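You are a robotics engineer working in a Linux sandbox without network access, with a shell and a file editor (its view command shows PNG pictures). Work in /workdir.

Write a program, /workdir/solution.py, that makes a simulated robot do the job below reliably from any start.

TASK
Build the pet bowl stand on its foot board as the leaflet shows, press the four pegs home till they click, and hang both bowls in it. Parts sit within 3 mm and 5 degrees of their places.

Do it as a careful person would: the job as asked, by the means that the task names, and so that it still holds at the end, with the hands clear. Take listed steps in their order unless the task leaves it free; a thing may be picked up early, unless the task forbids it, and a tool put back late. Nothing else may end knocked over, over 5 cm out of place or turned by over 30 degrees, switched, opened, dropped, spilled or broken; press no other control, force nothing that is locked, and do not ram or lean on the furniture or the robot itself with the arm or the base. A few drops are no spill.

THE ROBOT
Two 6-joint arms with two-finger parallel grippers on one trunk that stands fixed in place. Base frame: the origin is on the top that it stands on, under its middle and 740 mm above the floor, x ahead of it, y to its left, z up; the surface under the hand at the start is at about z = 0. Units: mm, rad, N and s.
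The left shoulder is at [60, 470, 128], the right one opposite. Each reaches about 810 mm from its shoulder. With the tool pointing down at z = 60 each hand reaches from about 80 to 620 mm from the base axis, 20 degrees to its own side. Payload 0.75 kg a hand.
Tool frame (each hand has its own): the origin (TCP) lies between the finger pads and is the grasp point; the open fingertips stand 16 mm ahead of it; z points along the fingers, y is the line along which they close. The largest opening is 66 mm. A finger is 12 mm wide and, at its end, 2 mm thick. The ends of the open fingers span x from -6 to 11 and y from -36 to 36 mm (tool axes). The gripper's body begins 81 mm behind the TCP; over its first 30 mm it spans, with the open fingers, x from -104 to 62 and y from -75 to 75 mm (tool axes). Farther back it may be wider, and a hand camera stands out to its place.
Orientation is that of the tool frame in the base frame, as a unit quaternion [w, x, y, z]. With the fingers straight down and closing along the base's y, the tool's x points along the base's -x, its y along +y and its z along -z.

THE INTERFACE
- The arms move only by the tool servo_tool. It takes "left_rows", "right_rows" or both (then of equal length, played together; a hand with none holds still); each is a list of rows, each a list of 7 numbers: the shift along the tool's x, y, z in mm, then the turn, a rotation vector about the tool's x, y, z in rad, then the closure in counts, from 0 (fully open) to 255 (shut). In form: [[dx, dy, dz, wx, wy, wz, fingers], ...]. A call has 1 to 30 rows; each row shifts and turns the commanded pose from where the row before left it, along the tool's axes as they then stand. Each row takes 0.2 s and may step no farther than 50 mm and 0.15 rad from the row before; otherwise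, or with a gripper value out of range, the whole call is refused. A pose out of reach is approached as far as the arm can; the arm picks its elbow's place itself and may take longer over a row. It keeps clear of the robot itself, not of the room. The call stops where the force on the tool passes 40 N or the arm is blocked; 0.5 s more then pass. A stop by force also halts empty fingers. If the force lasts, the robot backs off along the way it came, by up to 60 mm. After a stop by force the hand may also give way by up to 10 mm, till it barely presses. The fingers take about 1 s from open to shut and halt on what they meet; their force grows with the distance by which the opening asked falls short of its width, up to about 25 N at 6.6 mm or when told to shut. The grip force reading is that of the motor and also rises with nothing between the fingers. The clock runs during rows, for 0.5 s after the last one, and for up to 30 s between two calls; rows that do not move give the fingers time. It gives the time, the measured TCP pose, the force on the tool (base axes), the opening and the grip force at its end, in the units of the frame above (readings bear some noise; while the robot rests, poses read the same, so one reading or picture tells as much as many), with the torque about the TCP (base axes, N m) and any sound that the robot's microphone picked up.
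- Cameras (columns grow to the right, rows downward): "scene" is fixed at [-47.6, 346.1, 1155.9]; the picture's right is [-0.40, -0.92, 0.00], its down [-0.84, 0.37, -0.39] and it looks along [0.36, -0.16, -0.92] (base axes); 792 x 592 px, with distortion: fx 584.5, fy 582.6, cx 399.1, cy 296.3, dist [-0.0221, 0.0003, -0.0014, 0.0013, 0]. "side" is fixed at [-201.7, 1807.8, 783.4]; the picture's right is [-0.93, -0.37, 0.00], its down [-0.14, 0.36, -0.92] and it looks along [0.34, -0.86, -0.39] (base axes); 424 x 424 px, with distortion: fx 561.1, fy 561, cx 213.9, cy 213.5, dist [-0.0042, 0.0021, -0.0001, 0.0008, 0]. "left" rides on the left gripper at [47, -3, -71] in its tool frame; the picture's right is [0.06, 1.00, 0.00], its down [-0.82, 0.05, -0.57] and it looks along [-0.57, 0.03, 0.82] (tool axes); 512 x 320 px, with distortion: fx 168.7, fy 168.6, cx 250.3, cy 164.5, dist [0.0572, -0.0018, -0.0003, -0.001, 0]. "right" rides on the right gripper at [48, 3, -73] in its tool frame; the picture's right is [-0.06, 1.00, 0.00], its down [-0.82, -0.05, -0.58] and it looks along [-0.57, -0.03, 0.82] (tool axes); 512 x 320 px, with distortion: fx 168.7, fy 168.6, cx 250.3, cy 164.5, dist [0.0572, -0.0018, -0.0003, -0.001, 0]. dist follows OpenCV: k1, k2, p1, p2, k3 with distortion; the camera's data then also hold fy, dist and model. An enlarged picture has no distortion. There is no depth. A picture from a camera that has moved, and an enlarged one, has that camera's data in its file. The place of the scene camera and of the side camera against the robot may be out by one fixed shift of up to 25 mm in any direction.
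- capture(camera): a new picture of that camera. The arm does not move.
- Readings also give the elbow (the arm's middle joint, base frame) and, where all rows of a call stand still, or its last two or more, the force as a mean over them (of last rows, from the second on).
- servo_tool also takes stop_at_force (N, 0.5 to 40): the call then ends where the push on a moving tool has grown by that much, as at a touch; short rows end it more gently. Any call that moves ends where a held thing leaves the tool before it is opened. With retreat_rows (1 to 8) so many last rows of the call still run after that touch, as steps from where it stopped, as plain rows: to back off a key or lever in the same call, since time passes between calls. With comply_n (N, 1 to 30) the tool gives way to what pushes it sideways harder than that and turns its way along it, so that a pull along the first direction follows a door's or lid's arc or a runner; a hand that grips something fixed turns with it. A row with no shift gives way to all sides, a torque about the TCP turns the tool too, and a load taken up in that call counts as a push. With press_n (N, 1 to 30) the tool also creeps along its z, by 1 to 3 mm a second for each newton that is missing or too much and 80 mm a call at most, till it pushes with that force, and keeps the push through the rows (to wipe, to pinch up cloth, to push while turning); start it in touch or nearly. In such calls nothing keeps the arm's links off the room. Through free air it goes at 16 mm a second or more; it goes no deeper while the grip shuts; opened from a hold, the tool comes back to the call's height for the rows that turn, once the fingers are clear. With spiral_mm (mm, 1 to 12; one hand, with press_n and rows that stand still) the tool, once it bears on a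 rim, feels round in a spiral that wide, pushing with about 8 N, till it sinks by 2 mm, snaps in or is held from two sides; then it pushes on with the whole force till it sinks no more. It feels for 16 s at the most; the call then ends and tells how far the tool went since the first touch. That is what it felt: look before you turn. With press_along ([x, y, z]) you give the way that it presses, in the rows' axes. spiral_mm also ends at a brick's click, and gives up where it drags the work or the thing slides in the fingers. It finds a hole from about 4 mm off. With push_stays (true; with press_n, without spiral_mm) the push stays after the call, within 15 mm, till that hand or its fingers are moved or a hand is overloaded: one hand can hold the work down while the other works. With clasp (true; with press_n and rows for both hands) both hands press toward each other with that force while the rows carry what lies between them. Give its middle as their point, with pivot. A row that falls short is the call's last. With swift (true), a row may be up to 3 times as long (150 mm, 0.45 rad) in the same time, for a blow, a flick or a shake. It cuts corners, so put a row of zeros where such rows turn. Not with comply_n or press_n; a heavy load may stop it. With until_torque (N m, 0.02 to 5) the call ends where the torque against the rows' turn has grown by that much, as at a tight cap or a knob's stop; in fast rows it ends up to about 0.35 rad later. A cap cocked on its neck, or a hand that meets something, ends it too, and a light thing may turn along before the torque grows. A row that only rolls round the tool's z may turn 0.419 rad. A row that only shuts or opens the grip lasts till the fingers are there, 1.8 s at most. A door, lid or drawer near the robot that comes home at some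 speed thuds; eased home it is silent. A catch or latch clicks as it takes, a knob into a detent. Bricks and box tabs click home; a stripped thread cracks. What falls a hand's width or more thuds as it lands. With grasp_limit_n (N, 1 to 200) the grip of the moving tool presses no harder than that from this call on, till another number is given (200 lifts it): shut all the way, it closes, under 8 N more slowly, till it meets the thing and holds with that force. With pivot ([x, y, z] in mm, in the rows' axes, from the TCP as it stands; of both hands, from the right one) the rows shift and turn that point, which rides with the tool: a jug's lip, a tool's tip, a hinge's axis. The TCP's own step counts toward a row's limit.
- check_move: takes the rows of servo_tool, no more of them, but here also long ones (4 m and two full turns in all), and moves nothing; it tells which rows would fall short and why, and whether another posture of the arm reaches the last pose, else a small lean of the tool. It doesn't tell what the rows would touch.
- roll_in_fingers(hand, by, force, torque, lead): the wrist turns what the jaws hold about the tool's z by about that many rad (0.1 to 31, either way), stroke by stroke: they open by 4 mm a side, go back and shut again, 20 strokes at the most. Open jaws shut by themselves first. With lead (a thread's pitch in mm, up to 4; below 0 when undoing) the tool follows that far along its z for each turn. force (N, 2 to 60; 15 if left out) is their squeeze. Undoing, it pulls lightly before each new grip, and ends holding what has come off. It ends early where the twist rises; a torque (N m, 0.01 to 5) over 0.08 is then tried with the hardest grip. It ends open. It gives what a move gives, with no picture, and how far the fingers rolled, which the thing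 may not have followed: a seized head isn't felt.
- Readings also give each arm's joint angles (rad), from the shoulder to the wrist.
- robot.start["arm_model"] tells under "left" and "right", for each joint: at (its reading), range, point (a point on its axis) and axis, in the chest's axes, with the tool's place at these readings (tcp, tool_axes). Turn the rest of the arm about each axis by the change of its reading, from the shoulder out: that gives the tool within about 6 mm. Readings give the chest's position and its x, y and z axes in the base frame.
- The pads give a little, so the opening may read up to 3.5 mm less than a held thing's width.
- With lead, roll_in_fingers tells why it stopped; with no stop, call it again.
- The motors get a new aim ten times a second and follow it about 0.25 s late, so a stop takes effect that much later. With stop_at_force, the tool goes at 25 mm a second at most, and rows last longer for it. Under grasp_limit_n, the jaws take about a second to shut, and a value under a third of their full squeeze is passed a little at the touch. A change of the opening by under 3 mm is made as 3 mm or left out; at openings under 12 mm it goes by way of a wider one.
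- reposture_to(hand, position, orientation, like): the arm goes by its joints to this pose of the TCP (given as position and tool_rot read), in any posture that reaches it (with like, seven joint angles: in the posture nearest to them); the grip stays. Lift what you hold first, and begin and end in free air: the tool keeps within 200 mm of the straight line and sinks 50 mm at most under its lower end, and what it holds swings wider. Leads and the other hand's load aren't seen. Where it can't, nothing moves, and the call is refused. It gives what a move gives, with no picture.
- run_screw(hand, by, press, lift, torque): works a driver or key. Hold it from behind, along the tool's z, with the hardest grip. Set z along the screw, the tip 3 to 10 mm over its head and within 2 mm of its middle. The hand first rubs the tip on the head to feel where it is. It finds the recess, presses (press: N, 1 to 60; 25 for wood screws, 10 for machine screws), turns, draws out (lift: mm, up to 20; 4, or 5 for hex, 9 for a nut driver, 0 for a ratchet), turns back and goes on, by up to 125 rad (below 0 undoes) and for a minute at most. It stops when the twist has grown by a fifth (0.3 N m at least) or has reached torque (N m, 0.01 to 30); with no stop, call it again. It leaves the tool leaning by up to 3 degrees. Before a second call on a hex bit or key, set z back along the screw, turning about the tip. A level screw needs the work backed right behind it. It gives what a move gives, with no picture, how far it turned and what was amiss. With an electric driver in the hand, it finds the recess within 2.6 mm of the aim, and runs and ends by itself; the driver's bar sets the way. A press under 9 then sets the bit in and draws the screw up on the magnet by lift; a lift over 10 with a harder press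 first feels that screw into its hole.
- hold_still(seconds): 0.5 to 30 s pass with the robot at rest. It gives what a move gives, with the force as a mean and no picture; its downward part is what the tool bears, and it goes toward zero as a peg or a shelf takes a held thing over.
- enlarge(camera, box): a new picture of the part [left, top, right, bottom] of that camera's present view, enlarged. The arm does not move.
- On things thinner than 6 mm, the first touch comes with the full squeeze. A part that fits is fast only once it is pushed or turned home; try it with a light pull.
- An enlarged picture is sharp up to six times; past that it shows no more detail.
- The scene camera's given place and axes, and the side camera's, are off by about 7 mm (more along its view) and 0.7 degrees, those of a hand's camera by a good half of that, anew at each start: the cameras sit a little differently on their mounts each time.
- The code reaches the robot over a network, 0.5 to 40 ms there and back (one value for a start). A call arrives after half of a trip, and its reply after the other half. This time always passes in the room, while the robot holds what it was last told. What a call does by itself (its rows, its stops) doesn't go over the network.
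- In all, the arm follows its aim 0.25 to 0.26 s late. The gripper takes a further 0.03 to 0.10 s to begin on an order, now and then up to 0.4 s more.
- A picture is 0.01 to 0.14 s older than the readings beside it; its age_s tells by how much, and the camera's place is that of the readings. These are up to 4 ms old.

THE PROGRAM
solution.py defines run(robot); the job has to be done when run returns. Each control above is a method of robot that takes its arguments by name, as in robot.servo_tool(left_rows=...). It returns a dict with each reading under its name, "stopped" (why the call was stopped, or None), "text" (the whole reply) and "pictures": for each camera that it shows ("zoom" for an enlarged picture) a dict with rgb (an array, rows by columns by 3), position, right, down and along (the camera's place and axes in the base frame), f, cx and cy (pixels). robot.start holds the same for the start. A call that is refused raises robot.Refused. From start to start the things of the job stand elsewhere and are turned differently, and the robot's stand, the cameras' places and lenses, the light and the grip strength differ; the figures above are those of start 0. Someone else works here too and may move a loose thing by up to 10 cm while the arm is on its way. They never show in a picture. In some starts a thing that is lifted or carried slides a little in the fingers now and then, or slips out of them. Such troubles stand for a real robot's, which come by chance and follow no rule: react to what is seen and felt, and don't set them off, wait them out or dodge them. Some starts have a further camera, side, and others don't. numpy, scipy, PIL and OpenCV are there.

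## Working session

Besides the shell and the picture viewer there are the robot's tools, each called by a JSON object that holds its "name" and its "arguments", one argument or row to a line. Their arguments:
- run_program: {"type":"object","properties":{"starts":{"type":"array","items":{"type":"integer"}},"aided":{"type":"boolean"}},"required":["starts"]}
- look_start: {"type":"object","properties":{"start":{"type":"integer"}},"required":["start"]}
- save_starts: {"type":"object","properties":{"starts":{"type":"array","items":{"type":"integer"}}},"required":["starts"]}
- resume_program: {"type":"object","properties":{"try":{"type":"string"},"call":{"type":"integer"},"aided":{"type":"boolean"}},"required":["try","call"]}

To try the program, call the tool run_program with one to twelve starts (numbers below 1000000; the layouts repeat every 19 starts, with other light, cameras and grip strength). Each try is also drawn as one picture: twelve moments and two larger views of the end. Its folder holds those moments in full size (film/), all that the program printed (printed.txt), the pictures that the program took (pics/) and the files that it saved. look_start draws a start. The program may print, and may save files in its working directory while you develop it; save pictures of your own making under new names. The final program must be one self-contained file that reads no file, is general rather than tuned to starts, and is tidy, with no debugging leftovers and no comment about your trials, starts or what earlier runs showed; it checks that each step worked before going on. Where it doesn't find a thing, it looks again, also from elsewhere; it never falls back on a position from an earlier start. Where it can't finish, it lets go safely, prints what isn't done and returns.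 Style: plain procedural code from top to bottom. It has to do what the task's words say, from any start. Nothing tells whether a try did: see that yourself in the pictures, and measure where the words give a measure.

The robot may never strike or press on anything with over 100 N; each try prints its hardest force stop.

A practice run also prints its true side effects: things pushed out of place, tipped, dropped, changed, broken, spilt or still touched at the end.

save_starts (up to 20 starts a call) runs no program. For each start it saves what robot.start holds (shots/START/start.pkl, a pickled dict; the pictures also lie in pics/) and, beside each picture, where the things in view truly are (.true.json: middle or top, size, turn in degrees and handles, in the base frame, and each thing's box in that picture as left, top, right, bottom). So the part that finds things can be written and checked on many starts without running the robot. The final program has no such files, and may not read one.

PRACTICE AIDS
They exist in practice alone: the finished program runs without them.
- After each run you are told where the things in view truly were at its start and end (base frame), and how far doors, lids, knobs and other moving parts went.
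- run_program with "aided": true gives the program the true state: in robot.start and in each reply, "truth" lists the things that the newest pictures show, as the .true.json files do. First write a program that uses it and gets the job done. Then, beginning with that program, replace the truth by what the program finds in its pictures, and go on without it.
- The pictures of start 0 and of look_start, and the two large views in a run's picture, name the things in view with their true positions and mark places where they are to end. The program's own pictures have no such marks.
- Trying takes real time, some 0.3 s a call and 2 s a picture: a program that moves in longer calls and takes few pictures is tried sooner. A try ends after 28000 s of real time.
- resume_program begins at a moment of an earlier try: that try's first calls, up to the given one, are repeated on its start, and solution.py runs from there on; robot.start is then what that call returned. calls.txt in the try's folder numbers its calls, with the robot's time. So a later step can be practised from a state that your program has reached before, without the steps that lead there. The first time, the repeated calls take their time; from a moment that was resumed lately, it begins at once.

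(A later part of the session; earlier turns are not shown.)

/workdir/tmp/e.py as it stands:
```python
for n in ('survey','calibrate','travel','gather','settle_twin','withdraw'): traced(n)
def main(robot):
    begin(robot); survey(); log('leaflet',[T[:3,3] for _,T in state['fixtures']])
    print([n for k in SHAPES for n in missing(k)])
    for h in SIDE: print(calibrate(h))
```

```bash
cd /workdir && ls && wc -l src/*.py && cat build.sh && ls runs
```

```text
build.sh
pics
runs
shots
solution.py
src
start0
tmp
  157 src/a_kin.py
   67 src/b_solid.py
  132 src/c_fit.py
  168 src/d_loc.py
   99 src/e_parts.py
  143 src/f_find.py
  203 src/g_belief.py
  238 src/h_move.py
  168 src/i_map.py
   12 src/tools.py
   71 src/x_dev.py
 1458 total
#!/bin/sh
# ./build.sh            final program
# ./build.sh tmp/e.py   dev program with main(robot) in that file
cd /workdir
if [ -n "$1" ]; then cat src/[a-w]_*.py src/x_dev.py "$1" > solution.py; else cat src/[a-w]_*.py > solution.py; fi
python3 -m py_compile solution.py && rm -rf __pycache__
002_start8
003_start8
004_start8
005_start8
006_start0
006_start1
006_start11
006_start13
006_start14
006_start2
006_start4
006_start6
006_start7
006_start9
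007_start9
008_start9
009_start9
010_start9
011_start9
012_start0
012_start9
```

```bash
cd /workdir && cat src/a_kin.py src/b_solid.py
```

```text
import functools
import itertools

import cv2
import numpy as np
from scipy.spatial.transform import Rotation

# ---------------------------------------------------------------- poses (mm, 4 x 4 matrices)

EX, EY, EZ = np.eye(3)


def unit(v):
    v = np.asarray(v, float)
    return v / np.linalg.norm(v)


def rot(v):
    return cv2.Rodrigues(np.asarray(v, float))[0]


def rotvec(R):
    return Rotation.from_matrix(R[:3, :3]).as_rotvec()


def pose(p=(0, 0, 0), R=None):
    T = np.eye(4)
    T[:3, 3] = p
    if R is not None:
        T[:3, :3] = R
    return T


def turned(axis, degrees):
    return pose(R=rot(axis * np.radians(degrees)))


def facing(p, z, y):
    """The pose at p with this z axis, and its y axis as near to y as can be."""
    z = unit(z)
    x = unit(np.cross(y, z))
    return pose(p, np.column_stack([x, np.cross(z, x), z]))


def inv(T):
    return pose(-T[:3, :3].T @ T[:3, 3], T[:3, :3].T)


def apply(T, pts):
    return np.asarray(pts, float) @ T[:3, :3].T + T[:3, 3]


def wrap(a):
    return (a + np.pi) % (2 * np.pi) - np.pi


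def twist(x):
    return pose(x[:3], rot(x[3:]))


def untwist(T):
    return np.r_[T[:3, 3], rotvec(T)]


def adjoint(T):
    """Carries a small twist from T's frame to the frame that T is given in."""
    (x, y, z), A = T[:3, 3], np.zeros((6, 6))
    A[:3, :3] = A[3:, 3:] = T[:3, :3]
    A[:3, 3:] = np.array([[0, -z, y], [z, 0, -x], [-y, x, 0]]) @ T[:3, :3]
    return A


def blend(A, B, s):
    return pose(A[:3, 3] + s * (B[:3, 3] - A[:3, 3]), A[:3, :3] @ rot(s * rotvec(inv(A) @ B)))


def gap(A, B):
    """Distance (mm) and angle (degrees) between two poses."""
    c = ((A[:3, :3] * B[:3, :3]).sum() - 1) / 2
    return np.linalg.norm(A[:3, 3] - B[:3, 3]), np.degrees(np.arccos(min(max(c, -1), 1)))


def doubt(shift, turn):
    """Covariance of a twist from its spread along (mm) and about (degrees) the three axes."""
    return np.diag(np.r_[np.ones(3) * shift, np.radians(np.ones(3) * turn)] ** 2 + 1e-12)


def spread(T, shift, turn, frame=None):
    """The same in T's frame, for a spread given in another frame (by default the base's axes at T)."""
    A = adjoint(inv(T) @ (pose(T[:3, 3]) if frame is None else frame))
    return A @ doubt(shift, turn) @ A.T


# ---------------------------------------------------------------- the arms' kinematics

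SHOULDER = {'left': np.array([60., 470, 128]), 'right': np.array([60., -470, 128])}
SIDE = {'left': -1, 'right': 1}
OTHER = {'left': 'right', 'right': 'left'}
UPPER, CRANK, FORE, HAND = 305.9, 0.1959, 300.0, 199.7
Q_MIN = np.array([-3.054, -1.815, 0.035, -3.054, -1.833, -3.054])
Q_MAX = np.array([3.054, 1.222, 3.107, 3.054, 2.199, 3.054])


def link_frames(hand, q):
    """Poses of the upper arm, the forearm, the rolled forearm at the wrist, and the tool."""
    s, R1 = SIDE[hand], rot(EZ * SIDE[hand] * q[0])
    upper = pose(SHOULDER[hand], R1 @ rot(EY * (q[1] + CRANK)))
    fore = pose(upper[:3, 3] + upper[:3, 2] * UPPER, R1 @ rot(EY * (q[1] + q[2])))
    wrist = pose(fore[:3, 3] + fore[:3, 2] * FORE, fore[:3, :3] @ rot(EZ * s * q[3]))
    R6 = wrist[:3, :3] @ rot(EY * q[4]) @ rot(EZ * s * q[5])
    return upper, fore, wrist, pose(wrist[:3, 3] + R6[:, 2] * HAND, R6)


def fk(hand, q):
    return link_frames(hand, q)[3]


def jacobian(hand, q, point=(0, 0, 0)):
    """How a point of the tool shifts and the tool turns with each joint, in the base's axes."""
    (upper, fore, wrist, tool), s = link_frames(hand, q), SIDE[hand]
    points = np.array([T[:3, 3] for T in (upper, upper, fore, wrist, wrist, wrist)])
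    axes = np.array([s * EZ, upper[:3, 1], fore[:3, 1], s * fore[:3, 2], wrist[:3, 1], s * tool[:3, 2]])
    return np.vstack([np.cross(axes, apply(tool, point) - points).T, axes.T])


def ik(hand, T, near=None):
    """Joint angles for a tool pose (elbow up), or None if it is too far."""
    s = SIDE[hand]
    w = T[:3, 3] - T[:3, 2] * HAND - SHOULDER[hand]
    r, d = np.hypot(w[0], w[1]), np.linalg.norm(w)
    if d > UPPER + FORE - 0.01 or d < 20:
        return None
    turn = np.arctan2(w[1], w[0])
    bend = np.arccos((d * d - UPPER ** 2 - FORE ** 2) / (2 * UPPER * FORE))
    lean = np.arctan2(r, w[2]) - np.arctan2(FORE * np.sin(bend), UPPER + FORE * np.cos(bend))
    M = (rot(EZ * turn) @ rot(EY * (lean + bend))).T @ T[:3, :3]
    a, b, c = np.arctan2(M[1, 2], M[0, 2]), np.arccos(min(max(M[2, 2], -1), 1)), np.arctan2(M[2, 1], -M[2, 0])
    q = np.array([s * turn, lean - CRANK, bend + CRANK, s * a, b, s * c])
    if near is not None:
        if near[4] < 0:
            q[3:] = q[3] + np.pi, -b, q[5] + np.pi
        q[[0, 3, 5]] = (near + wrap(q - near))[[0, 3, 5]]
    return q


def read_pose(reply, hand):
    w, x, y, z = reply[hand + '_tool_rot']
    return pose(reply[hand + '_position'], Rotation.from_quat([x, y, z, w]).as_matrix())


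def read_joints(reply, hand):
    """The joint angles of a reply, sharpened by the tool's pose, which is given more finely."""
    q = np.delete(np.array(reply[hand + '_joint angles'], float), 2)
    T, read = fk(hand, q), read_pose(reply, hand)
    weight = np.r_[np.full(6, 1 / 3e-4), np.full(3, 1 / 0.05), np.full(3, 1 / 6e-4)]
    miss = np.r_[np.zeros(6), read[:3, 3] - T[:3, 3], rotvec(read @ inv(T))]
    return q + np.linalg.lstsq(np.vstack([np.eye(6), jacobian(hand, q)]) * weight[:, None], miss * weight, rcond=None)[0]


# ---------------------------------------------------------------- six-sided solids, for clearance and for lines of sight

def solid(low, high, step=12.0):
    """The solid between two level rectangles (x0, x1, y0, y1, z): its planes, skin points and ball."""
    corners = np.array([[[[r[i], r[2 + j], r[4]] for r in (low, high)] for j in (0, 1)] for i in (0, 1)], float)
    centre, planes = corners.mean((0, 1, 2)), []
    for axis, end in np.ndindex(3, 2):
        face = np.take(corners, end, axis)
        n = unit(np.cross(face[1, 1] - face[0, 0], face[1, 0] - face[0, 1]))
        n *= np.sign(n @ (face[0, 0] - centre))
        planes.append(np.r_[n, -n @ face[0, 0]])
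    shares = [np.linspace(0, 1, int(np.linalg.norm(np.diff(corners, axis=k), axis=3).mean() / step) + 2) for k in range(3)]
    grid = np.stack(np.meshgrid(*shares), -1).reshape(-1, 3)
    u, v, w = (np.c_[1 - s, s] for s in grid[(grid % 1 == 0).any(1)].T)
    return dict(planes=np.array(planes), skin=np.einsum('ni,nj,nk,ijkd->nd', u, v, w, corners), centre=centre,
                radius=np.linalg.norm(corners - centre, axis=3).max())


def box(x0, x1, y0, y1, z0, z1, step=12.0):
    return solid((x0, x1, y0, y1, z0), (x0, x1, y0, y1, z1), step)


def walls_of(bodies, grow=0.0):
    """The planes, in the base frame, of a list of (solid, pose)."""
    return np.array([s['planes'] @ inv(T) for s, T in bodies]).reshape(-1, 6, 4) - [0, 0, 0, grow]


def heights(walls, pts):
    return walls[..., :3] @ np.transpose(pts) + walls[..., 3:]


def clearance(bodies, walls, enough=40.0):
    """The least distance from the bodies to the walls, or enough if it is more than that."""
    centres = [apply(T, s['centre']) for s, T in bodies]
    close = heights(walls, centres).max(1) - [s['radius'] for s, _ in bodies] < enough
    return min([enough] + [heights(walls[near], apply(T, s['skin'])).max(1).min()
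                           for (s, T), near in zip(bodies, close.T) if near.any()])


def screened(walls, pts, eye):
    """Which points the walls hide from the eye."""
    if walls is None or not len(walls) or not len(pts):
        return np.zeros(len(pts), bool)
    a, b = heights(walls, pts), heights(walls, [eye])
    t = a / np.where(np.abs(a - b) < 1e-9, 1e-9, a - b)
    enter, leave = np.where(a > 0, t, 0).max(1), np.where(b > 0, t, 1).min(1)
    return ((enter < leave) & ~((a > 0) & (b > 0)).any(1)).any(0)


FINGERS = {s: [solid((a, b, *sorted((s * c, s * d)), z0), (e, f, *sorted((s * g, s * h)), z1), step)
               for a, b, c, d, z0, e, f, g, h, z1, step in ((-10.3, 13.3, 0, 13.4, -10, -0.7, 9.4, 0, 1.5, 16.3, 4.5),
                                                            (-20, 19.5, 2, 25.5, -36, -10.3, 13.3, 0, 13.4, -10, 9),
                                                            (-26, 30.5, 4, 28, -52, -20, 19.5, 2, 25.5, -36, 12),
                                                            (-26, 30.5, 5, 28, -82, -26, 30.5, 4, 28, -52, 14))] for s in (1, -1)}
PALM = [box(-24, 24, -76, 76, -106, -81, 16), box(-106, -30, -24, 24, -140, -88, 18), box(-36, 30, -34, 34, -225, -106, 22)]
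HAND_CAMERA = box(22, 66, -13, 13, -94, -66)
UPPER_ARM, FOREARM = box(-75, 30, -42, 42, -20, 330, 45), box(-32, 32, -34, 34, -25, 290, 32)
PEDESTAL = [box(-65, 65, -65, 65, -128, 35), box(-120, 120, -120, 120, -128, -112), box(-220, -60, -70, 70, -128, -60)]
BENCH_TOP, POST = box(-900, 1500, -1500, 1500, -100, 0, 2000), box(-150, 55, -55, 55, 0, 900, 2000)


def hand_bodies(T, width):
    """The hand's solids with its tool at T: the eight of the fingers first, its camera last."""
    sides = {s: T @ pose(EY * s * width / 2) for s in FINGERS}
    return [(f, sides[s]) for s in FINGERS for f in FINGERS[s]] + [(s, T) for s in PALM + [HAND_CAMERA]]
```

```bash
cd /workdir && cat src/c_fit.py src/d_loc.py
```

```text
# ---------------------------------------------------------------- shapes as edge points

def edge_points(a, b, n1, n2, r, step=2.0):
    """Rows of point, direction, the two faces' normals and the rounding, along one edge."""
    a, b = np.asarray(a, float), np.asarray(b, float)
    n = max(1, int(round((np.linalg.norm(b - a) - 2 * abs(r)) / step)))
    d = unit(b - a)
    a, b = a + d * abs(r), b - d * abs(r)
    return [np.r_[a + (b - a) * (i + 0.5) / n, d, n1, n2, r] for i in range(n)]


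def ring_points(centre, radius, up, out, r=0.0, step=2.0):
    """The same for a level circle; up and out (+1 or -1) give its two faces."""
    n = max(16, int(2 * np.pi * radius / step))
    rows = []
    for a in (np.arange(n) + 0.5) * 2 * np.pi / n:
        e = np.array([np.cos(a), np.sin(a), 0])
        rows.append(np.r_[centre + radius * e, np.cross(EZ, e), up * EZ, out * e, r])
    return rows


def block_shape(solids, cuts=(), bevel=0.3, step=2.0):
    """Edge points and filled cells of boxes (x0, x1, y0, y1, z0, z1) with boxes cut out."""
    every = np.array(list(solids) + list(cuts), float).reshape(-1, 3, 2)
    marks = [np.unique(every[:, k]) for k in range(3)]
    mid = np.stack(np.meshgrid(*[(m[1:] + m[:-1]) / 2 for m in marks], indexing='ij'), -1)
    inside = [((mid > b[:, 0]) & (mid < b[:, 1])).all(-1) for b in every]
    filled = np.any(inside[:len(solids)], 0) & ~np.any(inside[len(solids):] + [np.zeros_like(inside[0])], 0)
    padded, rows, axes = np.pad(filled, 1), [], np.eye(3)
    for k in range(3):
        i, j = (k + 1) % 3, (k + 2) % 3
        grid = padded.transpose(k, i, j)
        for u, v in np.ndindex(len(marks[i]), len(marks[j])):
            four = grid[1:-1, u:u + 2, v:v + 2].reshape(-1, 4)
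            code = np.where(four.sum(1) == 1, four.argmax(1), np.where(four.sum(1) == 3, 4 + four.argmin(1), -1))
            ends = np.r_[0, np.flatnonzero(np.diff(code)) + 1, len(code)]
            for lo, hi in zip(ends, ends[1:]):
                c = code[lo]
                if c >= 0:
                    s = 1 if c < 4 else -1
                    at = marks[i][u] * axes[i] + marks[j][v] * axes[j]
                    rows += edge_points(at + marks[k][lo] * axes[k], at + marks[k][hi] * axes[k],
                                        s * (1 - c % 4 // 2 * 2) * axes[i], s * (1 - c % 2 * 2) * axes[j],
                                        bevel if c < 4 else -1e-3, step)
    boxes = []
    for u, v in np.ndindex(filled.shape[1:]):
        ends = np.flatnonzero(np.diff(np.r_[0, filled[:, u, v], 0]))
        boxes += [[marks[0][[lo, hi]], marks[1][u:u + 2], marks[2][v:v + 2]] for lo, hi in ends.reshape(-1, 2)]
    return dict(edges=np.array(rows), boxes=np.array(boxes), holes=[], rods=[])


def hidden(shape, pts, eye, behind=False):
    """Which points (in the shape's frame) the shape hides from the eye, or lies behind."""
    ray = (eye - pts) * (-3.0 if behind else 1.0)
    ray[np.abs(ray) < 1e-9] = 1e-9
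    out = np.zeros(len(pts), bool)
    if len(shape['boxes']):
        t = (shape['boxes'][None] - pts[:, None, :, None]) / ray[:, None, :, None]
        t0, t1 = np.maximum(t.min(3).max(2), 0), np.minimum(t.max(3).min(2), 1)
        hit = t1 > t0
        for x, y, radius in shape['holes']:
            free = [np.hypot(pts[:, :1] + s * ray[:, :1] - x, pts[:, 1:2] + s * ray[:, 1:2] - y) < radius for s in (t0, t1)]
            hit &= ~(free[0] & free[1])
        out |= hit.any(1)
    for radius, z0, z1 in shape['rods']:
        t = np.sort((np.array([z0, z1]) - pts[:, 2:]) / ray[:, 2:], 1).clip(0, 1)
        near = (-(pts[:, :2] * ray[:, :2]).sum(1) / (ray[:, :2] ** 2).sum(1)).clip(t[:, 0], t[:, 1])
        out |= (t[:, 1] > t[:, 0]) & (np.linalg.norm(pts[:, :2] + near[:, None] * ray[:, :2], axis=1) < radius)
    return out


def visible_edges(shape, eye):
    """Point, direction, outward normal and outline flag of the edge points that face the eye."""
    E = shape['edges']
    P, D, N1, N2, r = E[:, :3], E[:, 3:6], E[:, 6:9], E[:, 9:12], E[:, 12:]
    centre = P - r * (N1 + N2)
    ray = eye - centre
    dist = np.linalg.norm(ray, axis=1, keepdims=True)
    ray = ray / dist
    a, b = (ray * N1).sum(1), (ray * N2).sum(1)
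    rod = ~N1.any(1)
    outline = rod | ((r[:, 0] >= 0) & (np.minimum(a, b) < 0))
    side = np.cross(D, ray)
    side /= np.linalg.norm(side, axis=1, keepdims=True) + 1e-9
    side *= np.where(rod | ((side * (N1 + N2)).sum(1) > 0), 1, -1)[:, None]
    N = np.where(outline[:, None], side, (N1 + N2) * 0.7071)
    N[rod] += ray[rod] * (r / dist)[rod]
    P = centre + r * N
    keep = (rod | np.where(r[:, 0] >= 0, np.maximum(a, b) > 0.03, np.minimum(a, b) > 0.1))
    keep &= np.abs((D * ray).sum(1)) < 0.995
    keep[keep] = ~hidden(shape, P[keep] + N[keep] * (0.25 + 0.45 * r[keep] * ~rod[keep, None]), eye)
    return P[keep], D[keep], side[keep], outline[keep]


# ---------------------------------------------------------------- pictures

def as_view(pic):
    R = np.column_stack([pic['right'], pic['down'], pic['along']])
    u, _, vt = np.linalg.svd(R)
    return dict(T=pose(pic['position'], u @ vt), f=np.array([pic['f'], pic.get('fy', pic['f'])]),
                c=np.array([pic['cx'], pic['cy']]), dist=pic.get('dist'),
                rgb=cv2.GaussianBlur(pic['rgb'].astype(np.float32), (0, 0), 0.7))


def pixels(view, pts):
    """Pixels of points given in the camera's frame."""
    xy = pts[..., :2] / np.maximum(pts[..., 2:], 1e-3)
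    if view['dist'] is not None:
        k1, k2, p1, p2 = view['dist'][:4]
        x, y = xy[..., 0].clip(-2.5, 2.5), xy[..., 1].clip(-2.5, 2.5)
        rr = x * x + y * y
        g = 1 + k1 * rr + k2 * rr * rr
        xy = np.stack([x * g + 2 * p1 * x * y + p2 * (rr + 2 * x * x), y * g + p1 * (rr + 2 * y * y) + 2 * p2 * x * y], -1)
    return xy * view['f'] + view['c']


def project(view, pts):
    return pixels(view, apply(inv(view['T']), pts))


def in_picture(view, uv, margin=2):
    h, w = view['rgb'].shape[:2]
    return (uv[..., 0] > margin) & (uv[..., 0] < w - 1 - margin) & (uv[..., 1] > margin) & (uv[..., 1] < h - 1 - margin)


def sample(img, uv):
    uv = np.asarray(uv, np.float32)
    flat = uv.reshape(len(uv), -1, 2)
    out = cv2.remap(img, flat[..., 0], flat[..., 1], cv2.INTER_LINEAR, borderMode=cv2.BORDER_REPLICATE)
    return out.reshape(uv.shape[:-1] + img.shape[2:])


def chroma(rgb):
    x = np.log(rgb + 6.0)
    return np.stack([x[..., 0] - x[..., 1], x[..., 1] - x[..., 2]], -1)


def bench_colour(view):
    """The chroma of the bare bench in a picture that shows much of it."""
    grid = np.stack(np.meshgrid(np.arange(120, 600, 10.), np.arange(-450, 650, 10.), [0.]), -1).reshape(-1, 3)
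    seen = apply(inv(view['T']), grid)
    uv = pixels(view, seen)
    rgb = sample(view['rgb'], uv[in_picture(view, uv) & (seen[:, 2] > 50)])
    c, light = chroma(rgb), rgb.mean(1)
    plain = (c[:, 0] < np.percentile(c[:, 0], 40)) & (light > 0.6 * np.median(light))
    return np.median(c[plain], 0)


def material_map(view, material):
    """How much each pixel looks like the material, 0 to 1."""
    if material not in view:
        if 'chroma' not in view:
            view['chroma'] = chroma(view['rgb']) - view['grey']
        a, b, light = view['chroma'][..., 0], view['chroma'][..., 1], view['rgb'].mean(2)
        ramp = lambda x, lo, hi: ((x - lo) / (hi - lo)).clip(0, 1)
        glare = ramp(light, 190, 240)
        if material == 'pine':
            m = ramp(0.5 * a + b + 0.09 * glare, 0.10, 0.22) * ramp(a - 0.45 * b, 0.21, 0.13)
        elif material == 'board':
            m = ramp(a - 0.3 * b + 0.05 * glare, 0.14, 0.24) * ramp(b - 0.35 * a, -0.02, 0.06)
        elif material == 'beech':
            m = ramp(a + 0.06 * glare, 0.13, 0.20) * ramp(b + 0.06 * glare, 0.12, 0.20) * ramp(a - 0.5 * b + 0.03 * glare, 0.03, 0.09)
        elif material == 'peg':
            m = ramp(a, 0.14, 0.30) * ramp(a - 1.2 * b, 0.02, 0.12) * ramp(light, 150, 120)
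        elif material == 'finger':
            m = ramp(light, 115, 90)
        else:
            m = ramp(b + 0.3 * np.abs(a), 0.0, -0.04) * ramp(light, 60, 90)
        view[material] = m.astype(np.float32)
    return view[material]


def outline_field(view, material):
    """For each of twelve outward directions, the distance to the material's nearest such outline."""
    key = material + ' outline'
    if key not in view:
        m = cv2.GaussianBlur(material_map(view, material), (0, 0), 1.0)
        gx, gy = cv2.Sobel(m, cv2.CV_32F, 1, 0), cv2.Sobel(m, cv2.CV_32F, 0, 1)
        solid = (m > 0.5).astype(np.uint8)
        rim = (solid > cv2.erode(solid, np.ones((3, 3), np.uint8))) & (np.hypot(gx, gy) > 0.4)
        v, u = np.nonzero(rim)
        angle = np.arctan2(-gy[v, u], -gx[v, u])
        field = np.empty((12,) + m.shape, np.uint8)
        for k in range(12):
            near = np.abs(wrap(angle - k * np.pi / 6)) < 0.42
            img = np.ones(m.shape, np.uint8)
            img[v[near], u[near]] = 0
            field[k] = 2 * cv2.distanceTransform(img, cv2.DIST_L2, 3).clip(0, 127)
        view[key] = field
    return view[key]


def edges_in_view(view, shape, T, walls=None):
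    """The edge points of a shape that a picture shows, with their pixels and outward normals there."""
    eye = view['T'][:3, 3]
    P, D, N, outline = visible_edges(shape, apply(inv(T), eye))
    C = inv(view['T']) @ T
    seen = apply(C, P)
    uv = pixels(view, seen)
    keep = in_picture(view, uv, 3) & (seen[:, 2] > 25)
    keep[keep] = ~screened(walls, apply(T, P[keep] + 0.4 * N[keep]), eye)
    P, D, N, outline, uv = P[keep], D[keep], N[keep], outline[keep], uv[keep]
    along = pixels(view, apply(C, P + 0.1 * D)) - uv
    length = np.linalg.norm(along, axis=1, keepdims=True) + 1e-9
    normal = along[:, ::-1] * [1, -1] / length
    normal *= np.where(((pixels(view, apply(C, P + 0.1 * N)) - uv) * normal).sum(1) < 0, -1, 1)[:, None]
    return P, N, outline, uv, normal, length[:, 0] * 10


def outline_points(view, shape, T, walls=None):
    """Some points of a shape's outline: in its frame, their pixels, their outward directions (of twelve) and weights."""
    P, N, outline, uv, normal, _ = edges_in_view(view, shape, T, walls)
    outline[outline] = ~hidden(shape, P[outline] + 1.2 * N[outline], apply(inv(T), view['T'][:3, 3]), True)
    pick = np.flatnonzero(outline)[np.linspace(0, outline.sum() - 1, min(outline.sum(), 80)).astype(int)]
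    bins = np.round(np.arctan2(normal[pick, 1], normal[pick, 0]) * 6 / np.pi).astype(int) % 12
    weight = np.bincount(bins, minlength=12)[bins] ** -0.45
    return P[pick], uv[pick], bins, weight / max(weight.sum(), 1e-9)


def outline_match(view, shape, T):
    """How well a shape's outline lies on its material's, 0 to 1."""
    _, uv, bins, weight = outline_points(view, shape, T)
    u, v = (uv + 0.5).astype(int).T
    return 1 / (1 + (outline_field(view, shape['material'])[bins, v, u] / 4.0) ** 2) @ weight


def search(view, shape, T, cov, walls=None, count=900):
    """Coarse pose: of many drawn from the prior, the one whose outline best matches the material's."""
    field, rng = outline_field(view, shape['material']), np.random.default_rng(0)
    root, C = np.linalg.cholesky(cov + 1e-12 * np.eye(6)), inv(view['T']) @ T
    mean, scatter, best = np.zeros(6), np.eye(6) * 1.3, 0.0
    for turn in range(6 if count > 400 else 4):
        P, _, bins, weight = outline_points(view, shape, T @ twist(root @ mean), walls)
        if len(P) < 8:
            break
        z = mean + rng.standard_normal((count * (2 if turn == 0 else 1), 6)) @ np.linalg.cholesky(scatter).T
        z[0] = mean
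        x = z @ root.T
        moved = P @ (C[:3, :3] @ Rotation.from_rotvec(x[:, 3:]).as_matrix()).transpose(0, 2, 1)
        uv = pixels(view, moved + apply(C, x[:, :3])[:, None])
        reach = max(1.5, 0.3 * np.median(np.linalg.norm(uv - uv[0], axis=2)))
        inside = in_picture(view, uv)
        at = np.where(inside[..., None], uv + 0.5, 0).astype(int)
        score = np.where(inside, 1 / (1 + (field[bins, at[..., 1], at[..., 0]] / (2 * reach)) ** 2), 0.3) @ weight
        order = np.argsort(0.002 * (z ** 2).sum(1) - score)[:25]
        mean, best = z[order[0]], score[order[0]]
        scatter = (z[order] - mean).T @ (z[order] - mean) / 25 + 1e-5 * np.eye(6)
    return T @ twist(root @ mean), best


def find_edges(view, material, uv, normal, outline, reach):
    """Offsets (px) along the normals, and weights, of the three likeliest edges at each point."""
    s = np.arange(-reach - 2.5, reach + 2.51, 0.5)
    at = uv[:, None] + s[None, :, None] * normal[:, None]
    side = normal[:, None, ::-1] * [1, -1]
    rgb = sum(sample(view['rgb'], at + k * side) for k in (-1.2, 0, 1.2)) / 3
    own = sample(material_map(view, material), at)
    g = np.linalg.norm(rgb[:, 2:] - rgb[:, :-2], axis=2) * 100 / (rgb[:, 1:-1].mean(2) + 30)
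    left, mid, right = g[:, 3:-5], g[:, 4:-4], g[:, 5:-3]
    inner, outer = own[:, :-10], own[:, 10:]
    strength = mid / (mid + 8) * inner * np.where(outline[:, None], 1 - 0.5 * outer, 0.5 * outer)
    strength *= (mid >= left) & (mid > right) & (mid > 1.5)
    offset = s[5:-5] + 0.25 * (left - right) / np.minimum(left - 2 * mid + right, -1e-6)
    top = np.argsort(-strength, 1)[:, :3]
    return np.take_along_axis(offset, top, 1), np.take_along_axis(strength, top, 1)


def refine(views, shape, T, prior, cov, walls=None, start=1.5):
    """Fine pose from the edges in the pictures: the pose, its covariance and the share of outline found."""
    info, post, share = np.linalg.inv(cov + 1e-12 * np.eye(6)), cov, 0.0
    for slack in (start, 0.6 * start, 0.35 * start, 0.3, 0.25):
        found = []
        for view in views:
            P, N, outline, uv, normal, scale = edges_in_view(view, shape, T, walls)
            if len(P):
                C = inv(view['T']) @ T
                px = view['f'][0] / apply(C, P)[:, 2]
                tol = np.maximum(slack * px, 0.4 + 0.6 * slack)
                offset, strength = find_edges(view, shape['material'], uv, normal, outline, int(min(2.5 * np.median(tol) + 1, 30)))
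                move = [pixels(view, apply(C, P + 0.01 * e)) - uv for e in np.eye(3)]
                J = np.column_stack([(m * normal).sum(1) * 100 for m in move])
                noise = np.hypot(0.3, 0.2 * px) * np.sqrt(np.maximum(1, 3 / scale))
                found.append((np.c_[J, np.cross(P, J)], offset, strength, tol, noise, outline))
        if not found:
            return T, cov, 0.0
        J, offset, strength, tol, noise, outline = map(np.concatenate, zip(*found))
        away, x, rows = untwist(inv(prior) @ T), np.zeros(6), np.arange(len(J))
        for _ in range(4):
            miss = offset - (J @ x)[:, None]
            vote = strength / (1 + (miss / tol[:, None]) ** 2) ** 2
            pick = vote.argmax(1)
            w = vote[rows, pick] / noise ** 2
            post = np.linalg.inv(J.T @ (J * w[:, None]) + info)
            x = post @ (J.T @ (w * offset[rows, pick]) - info @ away)
        T = T @ twist(x)
        good = ((np.abs(miss) < 2 * tol[:, None]) & (strength > 0.12)).any(1)
        share = good[outline].sum() / max(outline.sum(), 15)
    return T, post, share
```

```bash
cd /workdir && cat src/e_parts.py src/f_find.py
```

```text
# ---------------------------------------------------------------- the parts (origin in the middle, z up as built)

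CORNERS = [(145 * i, 66 * j) for i in (-1, 1) for j in (-1, 1)]
BOWL_HOLES = [(-70, 0), (70, 0)]
HOLDER_HOLES = [(x, 0) for x in (-66, -22, 22, 66)]


def lying(axis, quarters):
    return rot(axis * quarters * np.pi / 2)


def rail_shape(length, body, height, cuts=()):
    h = height / 2
    return block_shape([(-body / 2, body / 2, -7, 7, -h, h), (-length / 2, length / 2, -4, 4, -h, h)], cuts, 0.9)


def with_rings(shape, rings):
    return dict(shape, edges=np.vstack([shape['edges']] + rings))


def leg_shape():
    shape = block_shape([(-15, 15, -15, 15, -36.7, 53.5), (-8, 8, -8, 8, -53.5, -36.7)],
                        [(7.6, 16, -4.25, 4.25, 25.7, 54), (-4.25, 4.25, 7.6, 16, 25.7, 54)], 0.3, 1.5)
    return with_rings(shape, [ring_points(EZ * 53.5, 4.25, 1, -1)])


def top_shape():
    shape = block_shape([(-170, 170, -85, 85, -7, 7)], bevel=0.6, step=3)
    E = shape['edges']
    holes = [(x, y, 56.5) for x, y in BOWL_HOLES] + [(x, y, 4.75) for x, y in CORNERS]
    shape.update(edges=E[(np.abs(E[:, 0]) < 163) | (np.abs(E[:, 1]) < 78)], holes=holes)
    return with_rings(shape, [ring_points([x, y, 7 * up], r, up, -1, 0.2, 3) for x, y, r in holes for up in (1, -1)])


def peg_shape():
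    rows = ring_points(EZ * 21, 9, 1, 1, 2.6) + ring_points(EZ * 7, 9, -1, 1, 0.4) + ring_points(EZ * -21, 4, -1, 1, 1.6)
    for radius, lo, hi in ((9, 8, 18.5), (4, -19, 6)):
        rows += [np.r_[0, 0, z, way * EZ, np.zeros(6), radius] for z in np.arange(lo, hi, 1.3) for way in (1, -1)]
    return dict(edges=np.array(rows), boxes=[], holes=[], rods=[(8.6, 7.2, 19), (3.7, -19.5, 7.2)])


def bowl_shape():
    return dict(edges=np.array(ring_points(EZ * 20.5, 63.5, 1, 1, 0.8, 3)), boxes=[], holes=[], rods=[])


def holder_shape():
    shape = block_shape([(-85, 85, -15, 15, -10, 10)], step=3)
    return with_rings(shape, [ring_points([x, y, 10], 4.4, 1, -1) for x, y in HOLDER_HOLES])


def board_shape():
    return block_shape([(-170, 170, -85, 85, -12, 12)], [(x - 8.5, x + 8.5, y - 8.5, y + 8.5, -6, 13) for x, y in CORNERS], 0.3, 2.5)


def finger_shape(width):
    """The outline of the two fingers as their hand's camera sees it, in the tool's frame."""
    wires = [((18.2, 22.8, -30), (9.4, 1.3, 16.1)), ((9.4, 0, 16.1), (-0.7, 0, 16.3)), ((-0.7, 0, 16.3), (-22.9, 6.3, -45))]
    rows = []
    for side in (1, -1):
        for wire in np.add(wires, [0, width / 2, 0]) * [1, side, 1]:
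            rows += edge_points(*wire[::side], np.zeros(3), np.zeros(3), 0.0, 1.5)[1:-1]
    return dict(edges=np.array(rows), boxes=[], holes=[], rods=[], material='finger', half=(15, 40, 20))


def rail_rests(height):
    return [pose((0, 0, height / 2)), pose((0, 0, 7), lying(EX, 1))]


# rests: the ways it can lie on the bench; twins: turns that look alike from afar; same: turns that change nothing.
HALF_TURNS = [np.eye(3), lying(EZ, 2), lying(EX, 2), lying(EY, 2)]
SHAPES = {
    'board': dict(board_shape(), material='board', count=1, half=(170, 85, 12), rests=[pose((0, 0, 12))]),
    'top': dict(top_shape(), material='pine', count=1, half=(170, 85, 7), rests=[pose((0, 0, 7))]),
    'holder': dict(holder_shape(), material='beech', count=1, half=(85, 15, 10), rests=[pose((0, 0, 10))]),
    'leg': dict(leg_shape(), material='pine', count=4, half=(15, 15, 53.5), rests=[pose((0, 0, 15), lying(EY, 1))],
                twins=[lying(EZ, k) for k in range(4)]),
    'long rail': dict(rail_shape(272.6, 258.6, 28, [(-4.25, 4.25, 2.1, 8, -6, 15)]), material='pine', count=2,
                      half=(136.3, 7, 14), rests=rail_rests(28), twins=HALF_TURNS),
    'end rail': dict(rail_shape(114.6, 100.6, 28), material='pine', count=2, half=(57.3, 7, 14), rests=rail_rests(28)),
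    'cross rail': dict(rail_shape(126.6, 116.6, 20), material='pine', count=1, half=(63.3, 7, 10), rests=rail_rests(20)),
    'peg': dict(peg_shape(), material='peg', count=4, half=(9, 9, 21), rests=[pose((0, 0, 7.6), rot(EY * np.radians(80)))]),
    'bowl': dict(bowl_shape(), material='steel', count=2, half=(63.5, 63.5, 20.5), rests=[pose((0, 0, 20.5))]),
}


def hull_solids(kind):
    x, y, z = SHAPES[kind]['half']
    if kind == 'bowl':
        return [(solid((-47, 47, -21, 21, -z), (-61, 61, -26, 26, z)), turned(EZ, 45 * k)) for k in range(4)]
    if kind == 'peg':
        return [(box(-8.5, 8.5, -8.5, 8.5, 7, z, 6), np.eye(4)), (box(-4, 4, -4, 4, -z, 7, 6), np.eye(4))]
    if kind == 'leg':
        return [(box(-x, x, -y, y, -36.7, z), np.eye(4)), (box(-8, 8, -8, 8, -z, -36.7), np.eye(4))]
    return [(box(-x, x, -y, y, -z, z), np.eye(4))]


HULLS = {kind: hull_solids(kind) for kind in SHAPES}


# ---------------------------------------------------------------- finding the parts from above

BENCH = (30, 760, -560, 790)


def on_plane(view, uv, z):
    """Where the rays of pixels of an undistorted picture meet a level plane."""
    ray = np.c_[(np.reshape(uv, (-1, 2)) - view['c']) / view['f'], np.ones(np.size(uv) // 2)] @ view['T'][:3, :3].T
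    return view['T'][:3, 3] + ray * ((z - view['T'][2, 3]) / ray[:, 2:])


def stitch(tiles):
    """One picture from enlarged ones of the same camera."""
    f = tiles[0]['f']
    corners = np.array([(np.array([[0, 0], t['rgb'].shape[1::-1]]) - t['c']) * f / t['f'] for t in tiles])
    lo, hi = corners[:, 0].min(0), corners[:, 1].max(0)
    size = tuple(int(n) for n in hi - lo)
    rgb, weight = np.zeros(size[::-1] + (3,), np.float32), np.full(size[::-1], 1e-6, np.float32)
    for t in tiles:
        k = f / t['f']
        M = np.c_[np.diag(k), -t['c'] * k - lo]
        w = cv2.distanceTransform(np.pad(np.ones(np.subtract(t['rgb'].shape[:2], 4), np.uint8), 2), cv2.DIST_L1, 3)
        w = cv2.warpAffine(np.minimum(w, 25), M, size)
        rgb += cv2.warpAffine(t['rgb'], M, size) * w[..., None]
        weight += w
    return dict(tiles[0], c=-lo, rgb=rgb / weight[..., None])


def hull_pixels(view, shape, T, grow=0.0):
    half = np.array(shape['half']) + grow
    if shape['material'] == 'steel':
        a = np.linspace(0, 2 * np.pi, 24)
        pts = np.r_[np.c_[np.cos(a), np.sin(a), a * 0 + 1] * half, np.c_[np.cos(a), np.sin(a), a * 0 - 1.4] * half * 0.7]
    else:
        pts = (np.array(list(np.ndindex(2, 2, 2))) * 2 - 1) * half
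    return cv2.convexHull(project(view, apply(T, pts)).clip(-1e4, 1e4).round().astype(np.int32))


def edge_support(views, shape, T, walls=None):
    """How well the pictures bear out every edge of a shape, inner ones too."""
    total = 0.0
    for view in views:
        P, N, outline, uv, normal, _ = edges_in_view(view, shape, T, walls)
        if len(P):
            px = view['f'][0] / apply(inv(view['T']) @ T, P)[:, 2]
            offset, strength = find_edges(view, shape['material'], uv, normal, outline, int(0.7 * np.median(px)) + 2)
            near = np.abs(offset) < np.maximum(0.7 * px, 1.0)[:, None]
            total += ((strength * near).max(1).clip(0, 0.3) - 0.1).sum()
    return total


def best_twin(views, shape, T, walls=None):
    """Of the turns that look alike from afar, the one the slots and notches bear out, and its lead."""
    poses = [T @ pose(R=R) for R in shape.get('twins', [np.eye(3)])]
    scores = [edge_support(views, shape, U, walls) for U in poses]
    order = np.argsort(scores)[::-1]
    return poses[order[0]], scores[order[0]] - scores[order[1]] if len(poses) > 1 else np.inf


def guesses(view, kind, contour, level):
    """Poses of a part lying on the bench whose outline fits a blob's, with their scores."""
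    shape, field = SHAPES[kind], outline_field(view, SHAPES[kind]['material'])
    rim = on_plane(view, contour, 10 + level)
    step = np.roll(rim, -7, 0) - np.roll(rim, 7, 0)
    yaws = np.radians(np.arange(180))
    votes = np.exp(-(wrap(2 * (np.arctan2(step[:, 1], step[:, 0])[:, None] - yaws)) / 0.12) ** 2).sum(0)
    peaks = (votes >= np.roll(votes, 1)) & (votes > np.roll(votes, -1)) & (votes > 0.35 * votes.max())
    yaws = yaws[peaks][np.argsort(-votes[peaks])[:3]]
    yaws = {'leg': np.r_[yaws, yaws + np.pi], 'peg': np.arange(24) * np.pi / 12, 'bowl': [0.0]}.get(kind, yaws)
    box = cv2.boundingRect(contour)
    pitch = max(2, int(np.sqrt(box[2] * box[3] / 2500)))
    spots = np.stack(np.meshgrid(np.arange(box[0], box[0] + box[2], pitch), np.arange(box[1], box[1] + box[3], pitch)), -1).reshape(-1, 2)
    middle, found = contour[:, 0].mean(0), []
    for rest in shape['rests']:
        for yaw in yaws:
            T = pose(on_plane(view, middle, rest[2, 3] + level)[0], rot(EZ * yaw) @ rest[:3, :3])
            _, uv, bins, weight = outline_points(view, shape, T)
            if len(uv) < 8:
                continue
            at = (spots[:, None] + uv - middle + 0.5).astype(int).clip(0, np.array(field.shape[:0:-1]) - 1)
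            score = 1 / (1 + (field[bins, at[..., 1], at[..., 0]] / (3.0 + 1.5 * pitch)) ** 2) @ weight
            T[:3, 3] = on_plane(view, spots[score.argmax()], T[2, 3])[0]
            found.append((score.max(), kind, rest, T))
    return found


def find_parts(view, kinds, area, level=0.0, loose=0.0):
    """Every part of these kinds (of one material) that a picture from above shows lying at a level, best first."""
    material, found = SHAPES[kinds[0]]['material'], []
    mm = view['T'][2, 3] / view['f'][0]
    least = (1200 if material == 'steel' else 0.8 * min(np.prod(sorted(SHAPES[k]['half'])[::2]) for k in kinds)) / mm ** 2
    mask = cv2.morphologyEx((material_map(view, material) > 0.5).astype(np.uint8) * area, cv2.MORPH_OPEN, np.ones((3, 3), np.uint8))
    for _ in range(40):
        contour = max(cv2.findContours(mask, cv2.RETR_EXTERNAL, cv2.CHAIN_APPROX_NONE)[0], key=cv2.contourArea, default=None)
        if contour is None or cv2.contourArea(contour) < least:
            break
        extent = max(cv2.minAreaRect(contour)[1]) * mm
        tried = [g for k in kinds if 0.7 < extent / max(SHAPES[k]['half']) < 9 for g in guesses(view, k, contour, level)]
        best = None
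        for _, kind, rest, T in sorted((g for g in tried if g[0] > 0.35), key=lambda g: -g[0])[:3]:
            shape = SHAPES[kind]
            cov = spread(T, (3, 3, 1), (0.3, 0.3, 6 if kind == 'peg' else 2)) + loose * spread(T, 25, 1, view['T'])
            U, _, share = refine([view], shape, search(view, shape, T, cov, count=200)[0], T, cov)
            score = outline_match(view, shape, U) + share
            if score > 1.2 and (best is None or score > best['score']):
                best = dict(kind=kind, T=U, seen=inv(view['T']) @ U, rest=pose(EZ * level) @ rest, score=score)
            if score > 1.7:
                break
        before = mask.sum()
        if best is not None:
            cv2.fillConvexPoly(mask, hull_pixels(view, SHAPES[best['kind']], best['T'], 2), 0)
        if before - mask.sum() > 0.5 * least:
            found.append(best)
        else:
            cv2.drawContours(mask, [contour], -1, 0, -1)
    return sorted(found, key=lambda p: -p['score'])


def find_leaflet(view, area):
    """The leaflet as an obstacle: it rises from the longest straight front edge of white paper on the bench."""
    xs, ys = np.arange(380, 740, 2.0), np.arange(-450, 750, 4.0)
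    uv = project(view, np.stack(np.broadcast_arrays(xs[None], ys[:, None], 0.0), -1))
    rgb, free = sample(view['rgb'], uv), (sample(area, uv) > 0) & in_picture(view, uv)
    light, tint = rgb.min(2), np.abs(chroma(rgb) - view['grey']).max(2)
    step = np.minimum(light[:, 6:-1], light[:, 7:]) / (np.maximum(light[:, :-7], light[:, 2:-5]) + 5)
    edge = (step > 1.3) & (tint[:, 6:-1] < 0.15) & free[:, 6:-1] & free[:, 2:-5] & (light[:, 6:-1] > 1.15 * np.median(light[free]))
    row, column = np.nonzero(edge & ~np.roll(edge, 1, 1))
    pts, best = np.c_[xs[column] + 11, ys[row]], None
    for slope, x in itertools.product(np.arange(-0.3, 0.3, 0.01), np.arange(380, 760, 3)):
        on = pts[np.abs(pts[:, 0] - x - slope * pts[:, 1]) < 3.5]
        if len(on) > 50:
            counts = np.searchsorted(on[:, 1], on[:, 1] + 440) - np.arange(len(on))
            on = on[counts.argmax():][:counts.max()]
            score = min(len(on), 90) - 0.15 * on[:, 0].mean()
            if len(on) > 50 and (best is None or score > best[0]):
                best = score, on
    if best is None:
        return []
    slope, x = np.polyfit(best[1][:, 1], best[1][:, 0], 1)
    y = (best[1][0, 1] + best[1][-1, 1]) / 2
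    return [(solid((-3, 200, -220, 220, 0), (45, 200, -220, 220, 310), 2000), pose((x + slope * y, y, 0), rot(-EZ * np.arctan(slope))))]
```

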